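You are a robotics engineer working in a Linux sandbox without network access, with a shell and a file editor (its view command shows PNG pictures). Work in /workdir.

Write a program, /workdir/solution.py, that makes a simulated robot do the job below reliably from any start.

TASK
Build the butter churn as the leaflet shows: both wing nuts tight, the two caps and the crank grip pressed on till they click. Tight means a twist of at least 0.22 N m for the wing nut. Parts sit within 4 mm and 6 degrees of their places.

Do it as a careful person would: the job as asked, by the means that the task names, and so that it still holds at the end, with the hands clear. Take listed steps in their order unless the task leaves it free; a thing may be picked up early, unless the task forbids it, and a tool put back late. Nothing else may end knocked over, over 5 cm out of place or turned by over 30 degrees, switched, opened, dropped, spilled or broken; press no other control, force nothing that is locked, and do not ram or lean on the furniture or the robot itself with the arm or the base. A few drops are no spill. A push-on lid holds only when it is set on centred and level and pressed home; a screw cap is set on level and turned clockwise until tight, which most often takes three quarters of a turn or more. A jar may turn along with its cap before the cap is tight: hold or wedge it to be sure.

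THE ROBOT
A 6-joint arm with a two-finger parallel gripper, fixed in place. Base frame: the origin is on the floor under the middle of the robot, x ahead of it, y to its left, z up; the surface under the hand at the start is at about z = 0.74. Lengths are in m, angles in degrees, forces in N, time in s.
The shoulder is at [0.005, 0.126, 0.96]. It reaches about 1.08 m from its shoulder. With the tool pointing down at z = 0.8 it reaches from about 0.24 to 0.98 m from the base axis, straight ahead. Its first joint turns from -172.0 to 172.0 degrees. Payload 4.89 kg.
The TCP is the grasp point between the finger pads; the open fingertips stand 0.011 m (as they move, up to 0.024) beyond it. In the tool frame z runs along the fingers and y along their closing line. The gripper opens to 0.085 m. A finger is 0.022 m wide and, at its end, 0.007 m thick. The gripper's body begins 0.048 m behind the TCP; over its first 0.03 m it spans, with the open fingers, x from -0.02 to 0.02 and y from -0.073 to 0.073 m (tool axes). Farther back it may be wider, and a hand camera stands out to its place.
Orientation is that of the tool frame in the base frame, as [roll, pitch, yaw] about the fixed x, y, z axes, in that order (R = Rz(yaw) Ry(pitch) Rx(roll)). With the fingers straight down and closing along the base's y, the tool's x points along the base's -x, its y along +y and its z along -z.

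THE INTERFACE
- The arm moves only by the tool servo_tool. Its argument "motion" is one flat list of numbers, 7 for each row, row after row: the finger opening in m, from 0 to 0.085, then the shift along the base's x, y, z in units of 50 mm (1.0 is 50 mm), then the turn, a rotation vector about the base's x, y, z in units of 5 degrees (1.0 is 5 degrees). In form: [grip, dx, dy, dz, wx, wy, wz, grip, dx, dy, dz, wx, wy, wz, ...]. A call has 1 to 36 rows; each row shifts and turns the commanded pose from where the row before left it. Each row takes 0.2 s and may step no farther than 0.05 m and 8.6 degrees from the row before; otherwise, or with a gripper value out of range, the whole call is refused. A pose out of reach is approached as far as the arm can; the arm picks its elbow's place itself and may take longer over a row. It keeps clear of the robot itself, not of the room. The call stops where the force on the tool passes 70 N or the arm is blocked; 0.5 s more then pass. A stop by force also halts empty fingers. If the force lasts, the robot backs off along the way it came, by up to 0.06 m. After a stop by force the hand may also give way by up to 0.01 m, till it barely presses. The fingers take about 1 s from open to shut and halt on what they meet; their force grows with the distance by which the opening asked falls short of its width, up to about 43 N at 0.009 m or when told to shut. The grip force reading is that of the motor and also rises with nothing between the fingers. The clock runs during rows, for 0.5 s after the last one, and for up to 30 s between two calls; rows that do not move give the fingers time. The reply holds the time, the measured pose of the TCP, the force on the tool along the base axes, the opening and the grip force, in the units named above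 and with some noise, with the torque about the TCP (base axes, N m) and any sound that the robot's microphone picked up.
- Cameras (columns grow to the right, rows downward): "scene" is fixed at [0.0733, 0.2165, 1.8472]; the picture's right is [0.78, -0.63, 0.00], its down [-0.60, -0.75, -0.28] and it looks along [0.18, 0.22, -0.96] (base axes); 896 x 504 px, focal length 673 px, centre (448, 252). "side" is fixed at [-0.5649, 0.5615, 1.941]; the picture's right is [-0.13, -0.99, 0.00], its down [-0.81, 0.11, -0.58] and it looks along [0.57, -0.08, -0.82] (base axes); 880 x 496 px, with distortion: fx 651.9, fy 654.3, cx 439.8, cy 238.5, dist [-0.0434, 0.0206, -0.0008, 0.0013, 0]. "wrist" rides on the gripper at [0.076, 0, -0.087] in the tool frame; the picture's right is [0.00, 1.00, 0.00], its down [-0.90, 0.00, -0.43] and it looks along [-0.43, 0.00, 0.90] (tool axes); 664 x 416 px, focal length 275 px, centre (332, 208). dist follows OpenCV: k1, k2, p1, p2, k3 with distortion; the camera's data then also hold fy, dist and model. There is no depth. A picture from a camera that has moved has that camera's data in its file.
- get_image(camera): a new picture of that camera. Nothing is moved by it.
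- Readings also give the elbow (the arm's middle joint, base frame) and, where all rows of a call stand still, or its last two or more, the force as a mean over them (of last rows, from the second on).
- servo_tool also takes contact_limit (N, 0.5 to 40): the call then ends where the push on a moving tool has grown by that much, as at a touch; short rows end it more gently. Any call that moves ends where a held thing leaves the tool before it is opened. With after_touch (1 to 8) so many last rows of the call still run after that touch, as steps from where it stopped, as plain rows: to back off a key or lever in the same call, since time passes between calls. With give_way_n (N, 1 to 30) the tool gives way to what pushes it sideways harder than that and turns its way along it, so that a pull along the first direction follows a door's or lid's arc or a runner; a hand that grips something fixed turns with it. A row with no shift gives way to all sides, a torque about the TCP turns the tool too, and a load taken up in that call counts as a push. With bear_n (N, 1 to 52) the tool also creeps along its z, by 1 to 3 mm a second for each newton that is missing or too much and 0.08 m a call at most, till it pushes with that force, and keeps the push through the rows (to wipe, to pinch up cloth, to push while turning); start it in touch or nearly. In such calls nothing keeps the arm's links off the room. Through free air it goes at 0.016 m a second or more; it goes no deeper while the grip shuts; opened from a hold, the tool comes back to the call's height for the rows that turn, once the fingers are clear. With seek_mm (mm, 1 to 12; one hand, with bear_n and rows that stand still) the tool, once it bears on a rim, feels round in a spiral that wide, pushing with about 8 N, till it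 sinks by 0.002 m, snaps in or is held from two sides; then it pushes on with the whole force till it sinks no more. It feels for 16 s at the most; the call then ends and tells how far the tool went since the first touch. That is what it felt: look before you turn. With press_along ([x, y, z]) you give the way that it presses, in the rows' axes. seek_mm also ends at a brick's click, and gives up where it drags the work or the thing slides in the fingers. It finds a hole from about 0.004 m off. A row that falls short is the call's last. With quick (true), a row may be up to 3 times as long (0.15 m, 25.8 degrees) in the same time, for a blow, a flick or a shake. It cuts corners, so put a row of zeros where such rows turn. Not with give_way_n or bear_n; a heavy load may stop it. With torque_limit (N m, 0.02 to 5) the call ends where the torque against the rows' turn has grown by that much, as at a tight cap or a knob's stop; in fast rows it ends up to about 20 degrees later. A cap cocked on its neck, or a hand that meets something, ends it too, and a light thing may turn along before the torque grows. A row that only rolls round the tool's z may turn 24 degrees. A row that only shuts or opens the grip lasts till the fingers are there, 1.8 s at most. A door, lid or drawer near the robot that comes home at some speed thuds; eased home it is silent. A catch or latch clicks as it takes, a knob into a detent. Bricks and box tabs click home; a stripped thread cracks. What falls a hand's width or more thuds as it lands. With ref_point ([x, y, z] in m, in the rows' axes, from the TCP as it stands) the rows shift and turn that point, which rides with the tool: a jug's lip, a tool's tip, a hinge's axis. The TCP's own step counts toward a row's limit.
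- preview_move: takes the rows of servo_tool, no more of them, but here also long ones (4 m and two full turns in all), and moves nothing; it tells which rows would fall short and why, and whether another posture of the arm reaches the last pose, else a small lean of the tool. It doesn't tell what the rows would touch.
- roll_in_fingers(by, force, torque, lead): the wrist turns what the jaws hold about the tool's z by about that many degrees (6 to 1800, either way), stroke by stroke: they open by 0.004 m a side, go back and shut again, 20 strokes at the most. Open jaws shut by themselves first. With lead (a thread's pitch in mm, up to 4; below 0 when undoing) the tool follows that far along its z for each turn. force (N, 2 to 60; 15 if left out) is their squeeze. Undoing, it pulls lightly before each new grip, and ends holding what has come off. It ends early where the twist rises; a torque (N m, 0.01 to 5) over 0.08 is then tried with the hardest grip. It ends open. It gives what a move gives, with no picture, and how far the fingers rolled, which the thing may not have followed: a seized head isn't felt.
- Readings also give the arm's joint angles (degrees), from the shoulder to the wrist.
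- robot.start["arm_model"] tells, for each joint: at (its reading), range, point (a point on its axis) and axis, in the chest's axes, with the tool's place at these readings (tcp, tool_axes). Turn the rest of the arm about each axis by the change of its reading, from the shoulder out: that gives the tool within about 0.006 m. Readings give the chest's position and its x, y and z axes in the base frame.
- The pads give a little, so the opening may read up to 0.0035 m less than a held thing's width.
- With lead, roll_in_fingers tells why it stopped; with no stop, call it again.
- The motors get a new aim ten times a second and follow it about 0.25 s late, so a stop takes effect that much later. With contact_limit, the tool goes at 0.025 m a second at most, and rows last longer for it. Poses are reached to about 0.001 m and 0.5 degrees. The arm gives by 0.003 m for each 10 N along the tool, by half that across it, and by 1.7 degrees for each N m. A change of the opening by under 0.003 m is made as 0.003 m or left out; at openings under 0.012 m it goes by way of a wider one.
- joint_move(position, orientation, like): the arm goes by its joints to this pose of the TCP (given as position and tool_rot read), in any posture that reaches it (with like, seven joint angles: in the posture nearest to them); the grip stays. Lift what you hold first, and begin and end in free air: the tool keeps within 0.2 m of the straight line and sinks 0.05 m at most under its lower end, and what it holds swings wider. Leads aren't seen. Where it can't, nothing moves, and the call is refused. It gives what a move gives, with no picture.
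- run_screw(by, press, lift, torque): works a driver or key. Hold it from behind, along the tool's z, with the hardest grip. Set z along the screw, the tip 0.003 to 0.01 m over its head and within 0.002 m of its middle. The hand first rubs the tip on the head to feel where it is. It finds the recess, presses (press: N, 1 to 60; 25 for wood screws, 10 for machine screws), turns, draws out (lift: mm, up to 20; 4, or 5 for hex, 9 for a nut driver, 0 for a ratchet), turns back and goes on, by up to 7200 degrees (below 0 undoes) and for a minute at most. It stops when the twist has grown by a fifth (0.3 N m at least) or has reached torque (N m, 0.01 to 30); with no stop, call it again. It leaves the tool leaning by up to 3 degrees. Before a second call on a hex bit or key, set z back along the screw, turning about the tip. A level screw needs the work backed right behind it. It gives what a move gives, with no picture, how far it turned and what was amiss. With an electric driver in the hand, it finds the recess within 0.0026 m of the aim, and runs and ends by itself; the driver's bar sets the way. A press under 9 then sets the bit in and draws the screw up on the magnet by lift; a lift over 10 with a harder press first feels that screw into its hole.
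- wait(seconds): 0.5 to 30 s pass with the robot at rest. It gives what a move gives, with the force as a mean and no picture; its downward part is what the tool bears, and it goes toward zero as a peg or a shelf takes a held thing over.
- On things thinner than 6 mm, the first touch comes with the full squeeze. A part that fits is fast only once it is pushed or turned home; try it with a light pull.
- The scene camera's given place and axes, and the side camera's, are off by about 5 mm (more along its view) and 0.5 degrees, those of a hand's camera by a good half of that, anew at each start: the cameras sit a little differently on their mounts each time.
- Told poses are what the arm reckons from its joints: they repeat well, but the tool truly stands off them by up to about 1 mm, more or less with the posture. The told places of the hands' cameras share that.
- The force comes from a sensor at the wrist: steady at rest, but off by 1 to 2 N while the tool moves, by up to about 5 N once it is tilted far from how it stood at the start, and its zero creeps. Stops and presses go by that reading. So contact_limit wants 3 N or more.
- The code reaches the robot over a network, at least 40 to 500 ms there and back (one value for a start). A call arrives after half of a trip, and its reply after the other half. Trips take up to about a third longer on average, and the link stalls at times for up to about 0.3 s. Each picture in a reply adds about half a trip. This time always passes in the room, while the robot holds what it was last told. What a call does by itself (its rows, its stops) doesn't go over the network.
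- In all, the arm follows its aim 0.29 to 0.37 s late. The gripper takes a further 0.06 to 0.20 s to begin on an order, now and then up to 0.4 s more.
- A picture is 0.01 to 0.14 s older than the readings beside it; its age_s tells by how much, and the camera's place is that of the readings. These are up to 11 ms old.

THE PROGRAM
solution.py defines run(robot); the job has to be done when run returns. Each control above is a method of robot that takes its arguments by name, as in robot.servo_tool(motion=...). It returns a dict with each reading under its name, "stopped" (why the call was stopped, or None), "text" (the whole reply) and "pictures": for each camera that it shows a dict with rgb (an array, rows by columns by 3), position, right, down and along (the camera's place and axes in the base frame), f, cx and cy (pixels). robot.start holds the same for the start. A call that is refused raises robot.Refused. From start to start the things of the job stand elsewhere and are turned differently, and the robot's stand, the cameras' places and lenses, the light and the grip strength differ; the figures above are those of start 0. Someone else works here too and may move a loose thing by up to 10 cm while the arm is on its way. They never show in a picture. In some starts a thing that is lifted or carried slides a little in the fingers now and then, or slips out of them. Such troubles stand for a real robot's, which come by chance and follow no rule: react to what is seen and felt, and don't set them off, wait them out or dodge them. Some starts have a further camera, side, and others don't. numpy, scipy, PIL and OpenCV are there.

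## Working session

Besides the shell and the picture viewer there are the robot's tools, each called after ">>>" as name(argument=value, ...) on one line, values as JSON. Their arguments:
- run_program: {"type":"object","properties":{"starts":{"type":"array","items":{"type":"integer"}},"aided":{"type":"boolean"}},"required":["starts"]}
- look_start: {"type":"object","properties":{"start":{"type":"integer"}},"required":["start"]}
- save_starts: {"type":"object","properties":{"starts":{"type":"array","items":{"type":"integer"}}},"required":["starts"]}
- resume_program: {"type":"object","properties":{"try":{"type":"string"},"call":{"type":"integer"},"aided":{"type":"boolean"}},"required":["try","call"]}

Start 0 reads:
clock: 0.0
position: [0.5214, 0.3474, 1.0366]
tool_rot: [180.0, -0.1, -180.0]
ft_force: [0.0, 0.0, 0.0]
ft_torque: [0.0, 0.0, 0.0]
gripper_width: 0.0851
gripper_force: 0.1
joint angles: [23.6, 11.2, 0.0, 93.3, 104.4, 90.0, 23.6]
elbow: [0.133, 0.0391, 1.3772]
chest position: [-0.0, -0.0001, 0.9599]
chest axes: [[1.0, 0.0, 0.0], [0.0, 1.0, 0.0], [0.0, 0.0, 1.0]]
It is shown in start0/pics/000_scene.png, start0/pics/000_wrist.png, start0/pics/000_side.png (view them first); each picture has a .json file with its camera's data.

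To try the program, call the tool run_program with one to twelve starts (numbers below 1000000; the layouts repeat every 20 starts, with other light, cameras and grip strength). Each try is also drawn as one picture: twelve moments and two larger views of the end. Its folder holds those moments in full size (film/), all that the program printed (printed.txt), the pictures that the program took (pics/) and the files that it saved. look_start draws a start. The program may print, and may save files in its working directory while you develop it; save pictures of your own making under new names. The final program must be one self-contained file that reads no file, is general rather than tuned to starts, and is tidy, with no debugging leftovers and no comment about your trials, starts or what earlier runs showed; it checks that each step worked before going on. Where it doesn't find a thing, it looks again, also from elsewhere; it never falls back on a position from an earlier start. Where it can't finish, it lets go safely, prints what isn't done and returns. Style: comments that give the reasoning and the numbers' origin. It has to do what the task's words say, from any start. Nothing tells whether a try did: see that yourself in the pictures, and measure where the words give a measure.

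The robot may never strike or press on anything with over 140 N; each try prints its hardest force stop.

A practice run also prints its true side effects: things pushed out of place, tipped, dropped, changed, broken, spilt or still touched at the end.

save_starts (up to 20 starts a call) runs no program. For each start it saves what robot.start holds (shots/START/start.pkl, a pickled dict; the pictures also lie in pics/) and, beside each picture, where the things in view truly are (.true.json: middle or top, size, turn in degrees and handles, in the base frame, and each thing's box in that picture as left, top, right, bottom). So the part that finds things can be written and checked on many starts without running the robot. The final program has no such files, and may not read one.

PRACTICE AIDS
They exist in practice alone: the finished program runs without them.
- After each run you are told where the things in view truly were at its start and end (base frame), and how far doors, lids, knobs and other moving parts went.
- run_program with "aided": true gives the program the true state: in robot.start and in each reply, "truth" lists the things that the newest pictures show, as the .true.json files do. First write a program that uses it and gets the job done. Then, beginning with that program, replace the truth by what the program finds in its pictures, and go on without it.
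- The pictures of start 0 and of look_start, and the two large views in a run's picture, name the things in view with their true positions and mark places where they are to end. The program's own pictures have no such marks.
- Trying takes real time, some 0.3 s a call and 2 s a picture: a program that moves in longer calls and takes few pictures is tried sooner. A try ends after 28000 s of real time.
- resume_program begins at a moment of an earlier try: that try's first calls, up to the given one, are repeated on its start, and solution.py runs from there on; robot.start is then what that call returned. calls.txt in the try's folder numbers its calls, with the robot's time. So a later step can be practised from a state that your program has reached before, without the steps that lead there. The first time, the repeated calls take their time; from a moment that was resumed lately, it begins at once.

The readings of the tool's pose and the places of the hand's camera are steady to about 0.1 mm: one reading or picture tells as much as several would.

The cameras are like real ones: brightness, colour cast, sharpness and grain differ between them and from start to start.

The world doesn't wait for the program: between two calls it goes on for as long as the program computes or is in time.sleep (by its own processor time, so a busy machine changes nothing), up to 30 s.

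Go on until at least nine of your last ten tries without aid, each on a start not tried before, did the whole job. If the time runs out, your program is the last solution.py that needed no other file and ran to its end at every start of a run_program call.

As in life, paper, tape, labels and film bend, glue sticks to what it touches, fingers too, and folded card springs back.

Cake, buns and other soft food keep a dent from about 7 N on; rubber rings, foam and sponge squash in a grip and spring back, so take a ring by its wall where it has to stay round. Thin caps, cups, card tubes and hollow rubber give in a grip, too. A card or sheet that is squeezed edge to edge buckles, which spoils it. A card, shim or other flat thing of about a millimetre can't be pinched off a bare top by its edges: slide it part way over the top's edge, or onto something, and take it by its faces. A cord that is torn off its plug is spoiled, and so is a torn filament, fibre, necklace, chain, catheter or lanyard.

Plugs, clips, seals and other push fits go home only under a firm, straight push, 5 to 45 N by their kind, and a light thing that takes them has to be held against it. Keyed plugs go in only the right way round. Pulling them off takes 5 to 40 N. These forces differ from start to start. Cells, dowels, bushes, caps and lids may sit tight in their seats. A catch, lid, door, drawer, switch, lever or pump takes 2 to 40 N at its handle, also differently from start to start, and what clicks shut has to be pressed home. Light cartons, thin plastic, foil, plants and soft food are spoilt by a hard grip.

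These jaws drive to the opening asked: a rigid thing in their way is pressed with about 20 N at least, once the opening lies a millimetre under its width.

```bash
cd /workdir; ls -laR . | head -50; cat start0/pics/*.json; nproc; free -g; python3 -c "import cv2, scipy, numpy; print(cv2.__version__, scipy.__version__, numpy.__version__)"; pip list 2>/dev/null
```

```text
.:
total 16
drwxr-xr-x  4 agent agent 4096 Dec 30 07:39 .
drwxr-xr-x 22 root  root  4096 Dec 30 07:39 ..
drwxr-xr-x  2 agent agent 4096 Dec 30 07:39 pics
drwxr-xr-x  3 agent agent 4096 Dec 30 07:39 start0

./pics:
total 8
drwxr-xr-x 2 agent agent 4096 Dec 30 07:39 .
drwxr-xr-x 4 agent agent 4096 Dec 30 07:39 ..

./start0:
total 12
drwxr-xr-x 3 agent agent 4096 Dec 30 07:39 .
drwxr-xr-x 4 agent agent 4096 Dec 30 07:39 ..
drwxr-xr-x 2 agent agent 4096 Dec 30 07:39 pics

./start0/pics:
total 1588
drwxr-xr-x 2 agent agent   4096 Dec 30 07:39 .
drwxr-xr-x 3 agent agent   4096 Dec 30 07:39 ..
-rw-r--r-- 1 agent agent    196 Jan  1  1970 000_scene.json
-rw-r--r-- 1 agent agent 684995 Jan  1  1970 000_scene.png
-rw-r--r-- 1 agent agent    278 Jan  1  1970 000_side.json
-rw-r--r-- 1 agent agent 554479 Jan  1  1970 000_side.png
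-rw-r--r-- 1 agent agent    195 Jan  1  1970 000_wrist.json
-rw-r--r-- 1 agent agent 358783 Jan  1  1970 000_wrist.png
{"position": [0.0733, 0.2165, 1.8472], "right": [0.7802, -0.6255, 0.0], "down": [-0.5996, -0.748, -0.2846], "along": [0.178, 0.2221, -0.9586], "f": 673.4, "cx": 448.0, "cy": 252.0, "age_s": 0.016}{"position": [-0.5649, 0.5615, 1.941], "right": [-0.1307, -0.9914, 0.0], "down": [-0.8094, 0.1067, -0.5775], "along": [0.5726, -0.0755, -0.8164], "f": 651.9, "cx": 439.8, "cy": 238.5, "fy": 654.3, "dist": [-0.0434, 0.0206, -0.0008, 0.0013, 0], "model": "radial", "age_s": 0.032}{"position": [0.444, 0.3479, 1.1228], "right": [-0.0002, 1.0, -0.0013], "down": [0.9034, 0.0007, 0.4287], "along": [0.4287, -0.0011, -0.9034], "f": 275.4, "cx": 332.0, "cy": 208.0, "age_s": 0.04}2
               total        used        free      shared  buff/cache   available
Mem:               3           0           3           0           0           3
Swap:              0           0           0
4.12.0 1.16.1 2.3.5
```

View /workdir/start0/pics/000_scene.png

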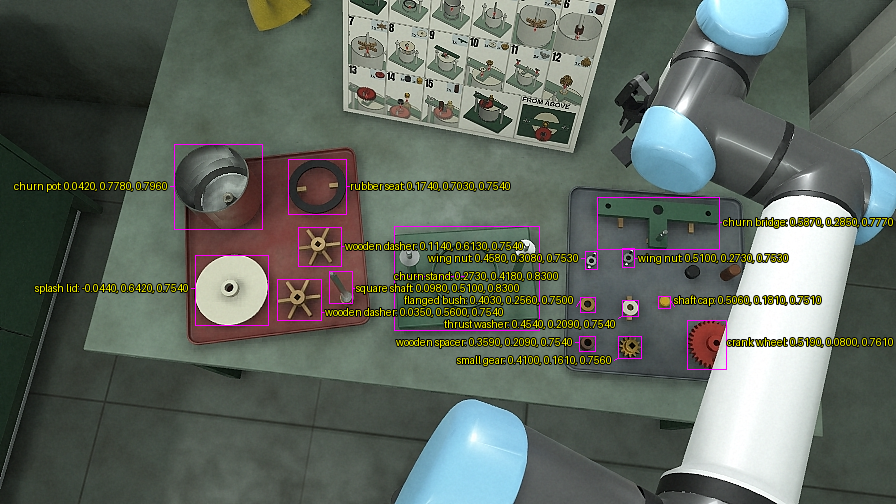

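View /workdir/start0/pics/000_wrist.png

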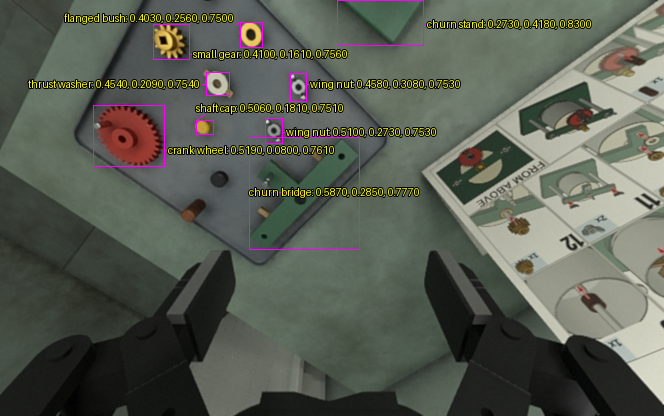

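View /workdir/start0/pics/000_side.png

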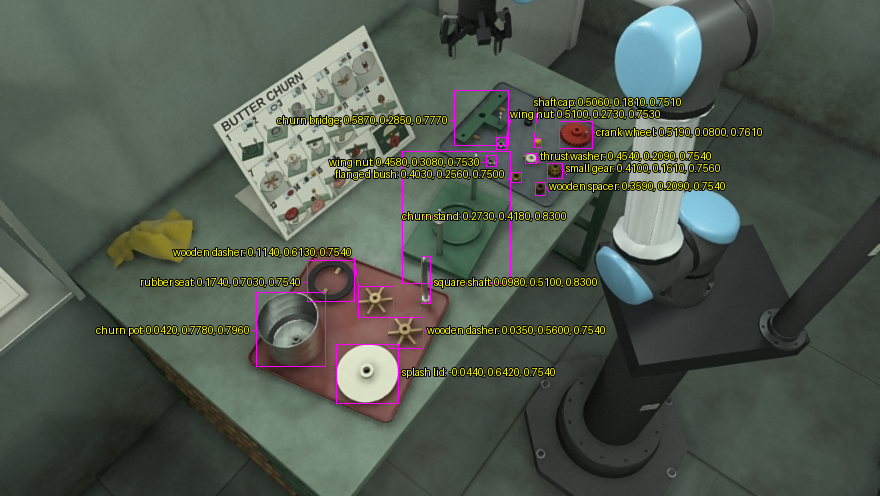

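>>> save_starts(starts=[0,1,2,3,4,5,6,7,8,9,10,11,12,13,14,15,16,17,18,19])

```text
shots/0: start.pkl, pics/000_scene.true.json, pics/000_wrist.true.json, pics/000_side.true.json
shots/1: start.pkl, pics/000_scene.true.json, pics/000_wrist.true.json, pics/000_side.true.json
shots/2: start.pkl, pics/000_scene.true.json, pics/000_wrist.true.json, pics/000_side.true.json
shots/3: start.pkl, pics/000_scene.true.json, pics/000_wrist.true.json, pics/000_side.true.json
shots/4: start.pkl, pics/000_scene.true.json, pics/000_wrist.true.json, pics/000_side.true.json
shots/5: start.pkl, pics/000_scene.true.json, pics/000_wrist.true.json, pics/000_side.true.json
shots/6: start.pkl, pics/000_scene.true.json, pics/000_wrist.true.json, pics/000_side.true.json
shots/7: start.pkl, pics/000_scene.true.json, pics/000_wrist.true.json, pics/000_side.true.json
shots/8: start.pkl, pics/000_scene.true.json, pics/000_wrist.true.json, pics/000_side.true.json
shots/9: start.pkl, pics/000_scene.true.json, pics/000_wrist.true.json, pics/000_side.true.json
shots/10: start.pkl, pics/000_scene.true.json, pics/000_wrist.true.json, pics/000_side.true.json
shots/11: start.pkl, pics/000_scene.true.json, pics/000_wrist.true.json, pics/000_side.true.json
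shots/12: start.pkl, pics/000_scene.true.json, pics/000_wrist.true.json, pics/000_side.true.json
shots/13: start.pkl, pics/000_scene.true.json, pics/000_wrist.true.json, pics/000_side.true.json
shots/14: start.pkl, pics/000_scene.true.json, pics/000_wrist.true.json, pics/000_side.true.json
shots/15: start.pkl, pics/000_scene.true.json, pics/000_wrist.true.json, pics/000_side.true.json
shots/16: start.pkl, pics/000_scene.true.json, pics/000_wrist.true.json, pics/000_side.true.json
shots/17: start.pkl, pics/000_scene.true.json, pics/000_wrist.true.json, pics/000_side.true.json
shots/18: start.pkl, pics/000_scene.true.json, pics/000_wrist.true.json, pics/000_side.true.json
shots/19: start.pkl, pics/000_scene.true.json, pics/000_wrist.true.json, pics/000_side.true.json
```

```bash
cd /workdir; ls shots/0 shots/0/pics; cat shots/0/pics/000_scene.true.json; echo; cat shots/0/pics/000_side.true.json; python3 -c "
import pickle
s=pickle.load(open('shots/0/start.pkl','rb'))
for k,v in s.items():
    if k=='pictures':
        for c,p in v.items(): print(c,{a:(b if a!='rgb' else b.shape) for a,b in p.items()})
    else: print(k,v)
"
```

```text
shots/0:
pics
start.pkl

shots/0/pics:
000_scene.json
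000_scene.png
000_scene.true.json
000_side.json
000_side.png
000_side.true.json
000_wrist.json
000_wrist.png
000_wrist.true.json
{"time_s": 0.0, "things": [{"name": "churn stand", "centre": [0.273, 0.418, 0.83], "size": [0.23, 0.16, 0.18], "yaw": -34.0, "tilt": 0, "foot_top_z": [0.74, 0.92], "box": [394, 226, 539, 330]}, {"name": "rubber seat", "centre": [0.174, 0.703, 0.754], "size": [0.101, 0.101, 0.005], "yaw": -31.0, "tilt": 0, "foot_top_z": [0.752, 0.757], "box": [288, 159, 346, 214]}, {"name": "churn pot", "centre": [0.042, 0.778, 0.796], "size": [0.117, 0.117, 0.105], "yaw": -31.0, "tilt": 0, "foot_top_z": [0.744, 0.849], "box": [174, 144, 262, 229]}, {"name": "square shaft", "centre": [0.098, 0.51, 0.83], "size": [0.018, 0.018, 0.173], "yaw": -31.0, "tilt": 0, "foot_top_z": [0.744, 0.917], "box": [329, 271, 352, 303]}, {"name": "wooden dasher", "centre": [0.035, 0.56, 0.754], "size": [0.072, 0.065, 0.02], "yaw": -31.0, "tilt": 0, "foot_top_z": [0.744, 0.764], "box": [277, 279, 321, 320]}, {"name": "wooden dasher", "centre": [0.114, 0.613, 0.754], "size": [0.072, 0.065, 0.02], "yaw": -31.0, "tilt": 0, "foot_top_z": [0.744, 0.764], "box": [298, 227, 341, 266]}, {"name": "wooden spacer", "centre": [0.359, 0.209, 0.754], "size": [0.023, 0.023, 0.02], "yaw": -43.0, "tilt": 0, "foot_top_z": [0.744, 0.764], "box": [579, 336, 595, 351]}, {"name": "splash lid", "centre": [-0.044, 0.642, 0.754], "size": [0.121, 0.121, 0.021], "yaw": -31.0, "tilt": 0, "foot_top_z": [0.744, 0.765], "box": [195, 255, 268, 325]}, {"name": "churn bridge", "centre": [0.587, 0.285, 0.777], "size": [0.204, 0.082, 0.05], "yaw": -43.0, "tilt": 0, "foot_top_z": [0.752, 0.802], "box": [597, 197, 719, 249]}, {"name": "flanged bush", "centre": [0.403, 0.256, 0.75], "size": [0.024, 0.024, 0.012], "yaw":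 -43.0, "tilt": 0, "foot_top_z": [0.744, 0.756], "box": [580, 297, 595, 312]}, {"name": "small gear", "centre": [0.41, 0.161, 0.756], "size": [0.034, 0.034, 0.024], "yaw": -43.0, "tilt": 0, "foot_top_z": [0.744, 0.767], "box": [618, 336, 641, 358]}, {"name": "thrust washer", "centre": [0.454, 0.209, 0.754], "size": [0.027, 0.027, 0.004], "yaw": -43.0, "tilt": 0, "foot_top_z": [0.752, 0.756], "box": [622, 300, 638, 316]}, {"name": "crank wheel", "centre": [0.519, 0.08, 0.761], "size": [0.079, 0.079, 0.034], "yaw": -43.0, "tilt": 0, "foot_top_z": [0.744, 0.778], "box": [687, 320, 726, 369]}, {"name": "wing nut", "centre": [0.458, 0.308, 0.753], "size": [0.034, 0.018, 0.018], "yaw": 27.0, "tilt": 0, "foot_top_z": [0.744, 0.762], "box": [585, 251, 597, 269]}, {"name": "wing nut", "centre": [0.51, 0.273, 0.753], "size": [0.034, 0.018, 0.018], "yaw": 27.0, "tilt": 0, "foot_top_z": [0.744, 0.762], "box": [622, 248, 634, 267]}, {"name": "shaft cap", "centre": [0.506, 0.181, 0.751], "size": [0.018, 0.018, 0.015], "yaw": -43.0, "tilt": 0, "foot_top_z": [0.744, 0.759], "box": [658, 296, 670, 308]}]}
{"time_s": 0.0, "things": [{"name": "churn stand", "centre": [0.273, 0.418, 0.83], "size": [0.23, 0.16, 0.18], "yaw": -34.0, "tilt": 0, "foot_top_z": [0.74, 0.92], "box": [402, 151, 510, 283]}, {"name": "rubber seat", "centre": [0.174, 0.703, 0.754], "size": [0.101, 0.101, 0.005], "yaw": -31.0, "tilt": 0, "foot_top_z": [0.752, 0.757], "box": [307, 260, 354, 301]}, {"name": "churn pot", "centre": [0.042, 0.778, 0.796], "size": [0.117, 0.117, 0.105], "yaw": -31.0, "tilt": 0, "foot_top_z": [0.744, 0.849], "box": [256, 292, 325, 366]}, {"name": "square shaft", "centre": [0.098, 0.51, 0.83], "size": [0.018, 0.018, 0.173], "yaw": -31.0, "tilt": 0, "foot_top_z": [0.744, 0.917], "box": [421, 256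, 430, 303]}, {"name": "wooden dasher", "centre": [0.035, 0.56, 0.754], "size": [0.072, 0.065, 0.02], "yaw": -31.0, "tilt": 0, "foot_top_z": [0.744, 0.764], "box": [387, 317, 423, 348]}, {"name": "wooden dasher", "centre": [0.114, 0.613, 0.754], "size": [0.072, 0.065, 0.02], "yaw": -31.0, "tilt": 0, "foot_top_z": [0.744, 0.764], "box": [358, 286, 393, 317]}, {"name": "wooden spacer", "centre": [0.359, 0.209, 0.754], "size": [0.023, 0.023, 0.02], "yaw": -43.0, "tilt": 0, "foot_top_z": [0.744, 0.764], "box": [535, 182, 545, 195]}, {"name": "splash lid", "centre": [-0.044, 0.642, 0.754], "size": [0.121, 0.121, 0.021], "yaw": -31.0, "tilt": 0, "foot_top_z": [0.744, 0.765], "box": [336, 344, 398, 403]}, {"name": "churn bridge", "centre": [0.587, 0.285, 0.777], "size": [0.204, 0.082, 0.05], "yaw": -43.0, "tilt": 0, "foot_top_z": [0.752, 0.802], "box": [454, 90, 508, 145]}, {"name": "flanged bush", "centre": [0.403, 0.256, 0.75], "size": [0.024, 0.024, 0.012], "yaw": -43.0, "tilt": 0, "foot_top_z": [0.744, 0.756], "box": [511, 172, 521, 182]}, {"name": "small gear", "centre": [0.41, 0.161, 0.756], "size": [0.034, 0.034, 0.024], "yaw": -43.0, "tilt": 0, "foot_top_z": [0.744, 0.767], "box": [547, 163, 562, 178]}, {"name": "thrust washer", "centre": [0.454, 0.209, 0.754], "size": [0.027, 0.027, 0.004], "yaw": -43.0, "tilt": 0, "foot_top_z": [0.752, 0.756], "box": [525, 153, 536, 163]}, {"name": "crank wheel", "centre": [0.519, 0.08, 0.761], "size": [0.079, 0.079, 0.034], "yaw": -43.0, "tilt": 0, "foot_top_z": [0.744, 0.778], "box": [559, 121, 592, 148]}, {"name": "wing nut", "centre": [0.458, 0.308, 0.753], "size": [0.034, 0.018, 0.018], "yaw": 27.0, "tilt": 0, "foot_top_z": [0.744, 0.762], "box": [486, 155, 496, 166]}, {"name": "wing nut", "centre": [0.51, 0.273, 0.753], "size":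 [0.034, 0.018, 0.018], "yaw": 27.0, "tilt": 0, "foot_top_z": [0.744, 0.762], "box": [496, 137, 506, 149]}, {"name": "shaft cap", "centre": [0.506, 0.181, 0.751], "size": [0.018, 0.018, 0.015], "yaw": -43.0, "tilt": 0, "foot_top_z": [0.744, 0.759], "box": [534, 138, 541, 147]}]}stopped None
text clock: 0.0
position: [0.5214, 0.3474, 1.0366]
tool_rot: [180.0, -0.1, -180.0]
ft_force: [0.0, 0.0, 0.0]
ft_torque: [0.0, 0.0, 0.0]
gripper_width: 0.0851
gripper_force: 0.1
joint angles: [23.6, 11.2, 0.0, 93.3, 104.4, 90.0, 23.6]
elbow: [0.133, 0.0391, 1.3772]
chest position: [-0.0, -0.0001, 0.9599]
chest axes: [[1.0, 0.0, 0.0], [0.0, 1.0, 0.0], [0.0, 0.0, 1.0]]
clock 0.0
position [0.5214, 0.3474, 1.0366]
tool_rot [180.0, -0.1, -180.0]
ft_force [0.0, 0.0, 0.0]
ft_torque [0.0, 0.0, 0.0]
gripper_width 0.0851
gripper_force 0.1
joint angles [23.6, 11.2, 0.0, 93.3, 104.4, 90.0, 23.6]
elbow [0.133, 0.0391, 1.3772]
chest position [-0.0, -0.0001, 0.9599]
chest axes [[1.0, 0.0, 0.0], [0.0, 1.0, 0.0], [0.0, 0.0, 1.0]]
scene {'position': array([0.0733, 0.2165, 1.8472]), 'right': array([ 0.7802, -0.6255,  0.    ]), 'down': array([-0.5996, -0.748 , -0.2846]), 'along': array([ 0.178 ,  0.2221, -0.9586]), 'f': 673.4, 'cx': 448.0, 'cy': 252.0, 'age_s': 0.016, 'rgb': (504, 896, 3)}
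wrist {'position': array([0.444 , 0.3479, 1.1228]), 'right': array([-2.0e-04,  1.0e+00, -1.3e-03]), 'down': array([9.034e-01, 7.000e-04, 4.287e-01]), 'along': array([ 0.4287, -0.0011, -0.9034]), 'f': 275.4, 'cx': 332.0, 'cy': 208.0, 'age_s': 0.04, 'rgb': (416, 664, 3)}
side {'position': array([-0.5649,  0.5615,  1.941 ]), 'right': array([-0.1307, -0.9914,  0.    ]), 'down': array([-0.8094,  0.1067, -0.5775]), 'along': array([ 0.5726, -0.0755, -0.8164]), 'f': 651.9, 'cx': 439.8, 'cy': 238.5, 'fy': 654.3, 'dist': array([-0.0434,  0.0206, -0.0008,  0.0013,  0.    ]), 'model': 'radial', 'age_s': 0.032, 'rgb': (496, 880, 3)}
arm_model {'at': [23.56, 11.21, 0.0, 93.26, 104.39, 89.99, 23.56], 'range': [[-170.0, 170.0], [-95.0, 112.0], [0.0, 0.0], [2.0, 164.0], [-66.0, 273.0], [-170.0, 170.0], [-175.0, 175.0]], 'point': [[0.06, 0.0, 0.0], [0.0048, 0.1265, 0.0], [0.0048, 0.1265, 0.0], [0.133, 0.0395, 0.4169], [0.4809, 0.1912, 0.3189], [0.4301, 0.3076, 0.3189], [0.5216, 0.3475, 0.2188]], 'axis': [[0.0, 0.0, 1.0], [-0.3997, 0.9166, 0.0], [0.0, 0.0, 0.0], [-0.3997, 0.9166, 0.0], [0.3997, -0.9166, 0.0], [-0.9166, -0.3997, 0.0015], [-0.0015, -0.0004, -1.0]], 'slides': [False, False, False, False, False, False, False], 'tcp': [0.5214, 0.3475, 0.0767], 'tool_axes': [[-1.0, 0.0, 0.0015], [0.0, 1.0, -0.0004], [-0.0015, -0.0004, -1.0]]}
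```

```bash
cd /workdir; mkdir -p dev; cat > dev/mont.py <<'E'
import pickle, numpy as np, cv2
for cam in ['scene','wrist']:
  for part in range(2):
    ims=[]
    for s in range(part*10,part*10+10):
        d=pickle.load(open(f'shots/{s}/start.pkl','rb'))
        im=cv2.resize(d['pictures'][cam]['rgb'],(600,338),interpolation=cv2.INTER_AREA)
        cv2.putText(im,str(s),(5,25),0,0.9,(255,255,0),2)
        ims.append(im)
    ims+= [ims[0]*0]*2
    cv2.imwrite(f'dev/m_{cam}{part}.png',np.vstack([np.hstack(ims[i*3:i*3+3]) for i in range(4)])[...,::-1])
for s in range(20):
    d=pickle.load(open(f'shots/{s}/start.pkl','rb'))
    print(s,d['position'],d['tool_rot'],d['joint angles'],{c:(p['rgb'].shape[:2],p['f'],'dist' in p) for c,p in d['pictures'].items()}, d['arm_model']['point'][0], d['chest position'])
E
python3 dev/mont.py
```

```text
0 [0.5214, 0.3474, 1.0366] [180.0, -0.1, -180.0] [23.6, 11.2, 0.0, 93.3, 104.4, 90.0, 23.6] {'scene': ((504, 896), 673.4, False), 'wrist': ((416, 664), 275.4, False), 'side': ((496, 880), 651.9, True)} [0.06, 0.0, 0.0] [-0.0, -0.0001, 0.9599]
1 [0.2495, 0.5124, 1.0725] [180.0, 0.0, 180.0] [55.5, 5.9, 0.0, 94.1, 100.0, 90.0, 55.5] {'scene': ((504, 896), 634.7, False), 'wrist': ((416, 664), 275.4, False), 'side': ((496, 880), 499.4, True)} [0.06, 0.0, 0.0] [0.0001, 0.0002, 0.9599]
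2 [0.5586, -0.0486, 1.0735] [179.9, 0.2, 179.9] [-21.2, -0.5, 0.0, 100.7, 100.4, 89.8, -21.0] {'scene': ((504, 896), 567.6, False), 'wrist': ((416, 664), 275.4, False), 'side': ((496, 880), 543.8, True)} [0.06, 0.0, 0.0] [0.0, -0.0, 0.9601]
3 [0.3287, 0.5546, 1.019] [-180.0, 0.0, 180.0] [51.6, 17.0, 0.0, 88.6, 105.6, 90.0, 51.6] {'scene': ((504, 896), 608.9, False), 'wrist': ((416, 664), 275.4, False), 'side': ((496, 880), 654.5, True)} [0.06, 0.0, 0.0] [0.0002, -0.0001, 0.96]
4 [0.1323, 0.4152, 1.0096] [179.9, 0.1, -179.9] [61.6, -9.7, 0.0, 118.7, 109.1, 90.0, 61.5] {'scene': ((504, 896), 636.1, False), 'wrist': ((416, 664), 275.4, False), 'side': ((496, 880), 433.3, True)} [0.06, 0.0, 0.0] [0.0001, 0.0002, 0.9602]
5 [0.5033, -0.0008, 1.0036] [180.0, 0.0, -180.0] [-17.7, -6.0, 0.0, 116.5, 110.5, 90.0, -17.7] {'scene': ((504, 896), 529.7, False), 'wrist': ((416, 664), 275.4, False), 'side': ((496, 880), 561.0, True)} [0.06, 0.0, 0.0] [-0.0001, 0.0002, 0.9601]
6 [0.5889, 0.239, 1.0975] [180.0, 0.0, 180.0] [11.0, 10.1, 0.0, 85.5, 95.6, 90.0, 11.0] {'scene': ((504, 896), 575.9, False), 'wrist': ((416, 664), 275.4, False), 'side': ((496, 880), 567.7, True)} [0.06, 0.0, 0.0] [0.0, 0.0001, 0.9601]
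7 [0.2108, 0.3921, 1.0924] [-180.0, 0.0, 180.0] [50.4, -12.5, 0.0, 108.4, 95.9, 90.0, 50.4] {'scene': ((504, 896), 469.1, False), 'wrist': ((416, 664), 275.4, False), 'side': ((496, 880), 654.5, True)} [0.06, 0.0, 0.0] [0.0001, 0.0001, 0.9602]
8 [0.351, 0.4027, 1.0765] [-180.0, 0.0, 179.9] [38.5, -1.1, 0.0, 100.9, 99.8, 90.0, 38.6] {'scene': ((504, 896), 588.6, False), 'wrist': ((416, 664), 275.4, False), 'side': ((496, 880), 482.7, True)} [0.06, 0.0, 0.0] [-0.0001, 0.0001, 0.96]
9 [0.4315, 0.2502, 0.9973] [-180.0, 0.0, 180.0] [16.5, -5.0, 0.0, 116.6, 111.6, 90.0, 16.6] {'scene': ((504, 896), 608.1, False), 'wrist': ((416, 664), 275.4, False), 'side': ((496, 880), 654.5, True)} [0.06, 0.0, 0.0] [-0.0, -0.0002, 0.96]
10 [0.5019, -0.1197, 1.0388] [-179.9, 0.0, 180.0] [-32.1, -5.5, 0.0, 110.7, 105.2, 90.1, -32.2] {'scene': ((504, 896), 560.2, False), 'wrist': ((416, 664), 275.4, False), 'side': ((496, 880), 523.4, True)} [0.06, 0.0, 0.0] [0.0001, 0.0001, 0.9601]
11 [0.4565, 0.3128, 1.0333] [-180.0, 0.0, -179.9] [22.9, 1.4, 0.0, 104.8, 106.2, 90.0, 22.8] {'scene': ((504, 896), 559.7, False), 'wrist': ((416, 664), 275.4, False), 'side': ((496, 880), 607.6, True)} [0.06, 0.0, 0.0] [-0.0001, 0.0002, 0.96]
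12 [0.6396, 0.0188, 1.0084] [-180.0, 0.1, 179.9] [-11.5, 12.5, 0.0, 96.0, 108.6, 90.0, -11.4] {'scene': ((504, 896), 627.9, False), 'wrist': ((416, 664), 275.4, False), 'side': ((496, 880), 640.1, True)} [0.06, 0.0, 0.0] [-0.0, -0.0001, 0.96]
13 [0.5385, 0.1552, 1.0441] [179.8, 0.0, -180.0] [2.5, 0.7, 0.0, 103.9, 104.6, 89.8, 2.4] {'scene': ((504, 896), 692.4, False), 'wrist': ((416, 664), 275.4, False), 'side': ((496, 880), 585.2, True)} [0.06, 0.0, 0.0] [0.0002, 0.0001, 0.9599]
14 [0.3958, 0.2858, 1.0672] [179.9, -0.1, 179.9] [22.7, -8.9, 0.0, 109.2, 100.3, 89.9, 22.7] {'scene': ((504, 896), 677.9, False), 'wrist': ((416, 664), 275.4, False), 'side': ((496, 880), 502.4, True)} [0.06, 0.0, 0.0] [-0.0001, 0.0, 0.96]
15 [0.6147, 0.0199, 0.995] [180.0, 0.0, 180.0] [-11.9, 9.9, 0.0, 101.2, 111.1, 90.0, -11.9] {'scene': ((504, 896), 692.4, False), 'wrist': ((416, 664), 275.4, False), 'side': ((496, 880), 508.4, True)} [0.06, 0.0, 0.0] [0.0, -0.0001, 0.9599]
16 [0.4312, 0.4613, 1.0214] [180.0, 0.0, -180.0] [38.1, 13.6, 0.0, 92.6, 106.2, 90.0, 38.0] {'scene': ((504, 896), 589.7, False), 'wrist': ((416, 664), 275.4, False), 'side': ((496, 880), 498.1, True)} [0.06, 0.0, 0.0] [0.0, -0.0, 0.96]
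17 [0.0948, 0.4405, 1.0681] [-180.0, 0.0, -180.0] [67.8, -8.8, 0.0, 109.0, 100.3, 90.0, 67.8] {'scene': ((504, 896), 615.2, False), 'wrist': ((416, 664), 275.4, False), 'side': ((496, 880), 654.5, True)} [0.06, 0.0, 0.0] [0.0, 0.0, 0.9601]
18 [0.186, 0.4787, 1.0052] [-179.9, 0.0, -179.9] [59.6, 1.3, 0.0, 109.2, 110.5, 90.0, 59.5] {'scene': ((504, 896), 511.3, False), 'wrist': ((416, 664), 275.4, False), 'side': ((496, 880), 654.5, True)} [0.06, 0.0, 0.0] [0.0001, 0.0, 0.9601]
19 [0.0392, 0.4903, 1.0902] [180.0, 0.0, -180.0] [76.6, -2.2, 0.0, 99.9, 97.7, 90.0, 76.6] {'scene': ((504, 896), 625.8, False), 'wrist': ((416, 664), 275.4, False), 'side': ((496, 880), 602.2, True)} [0.06, 0.0, 0.0] [-0.0, -0.0002, 0.9599]
```

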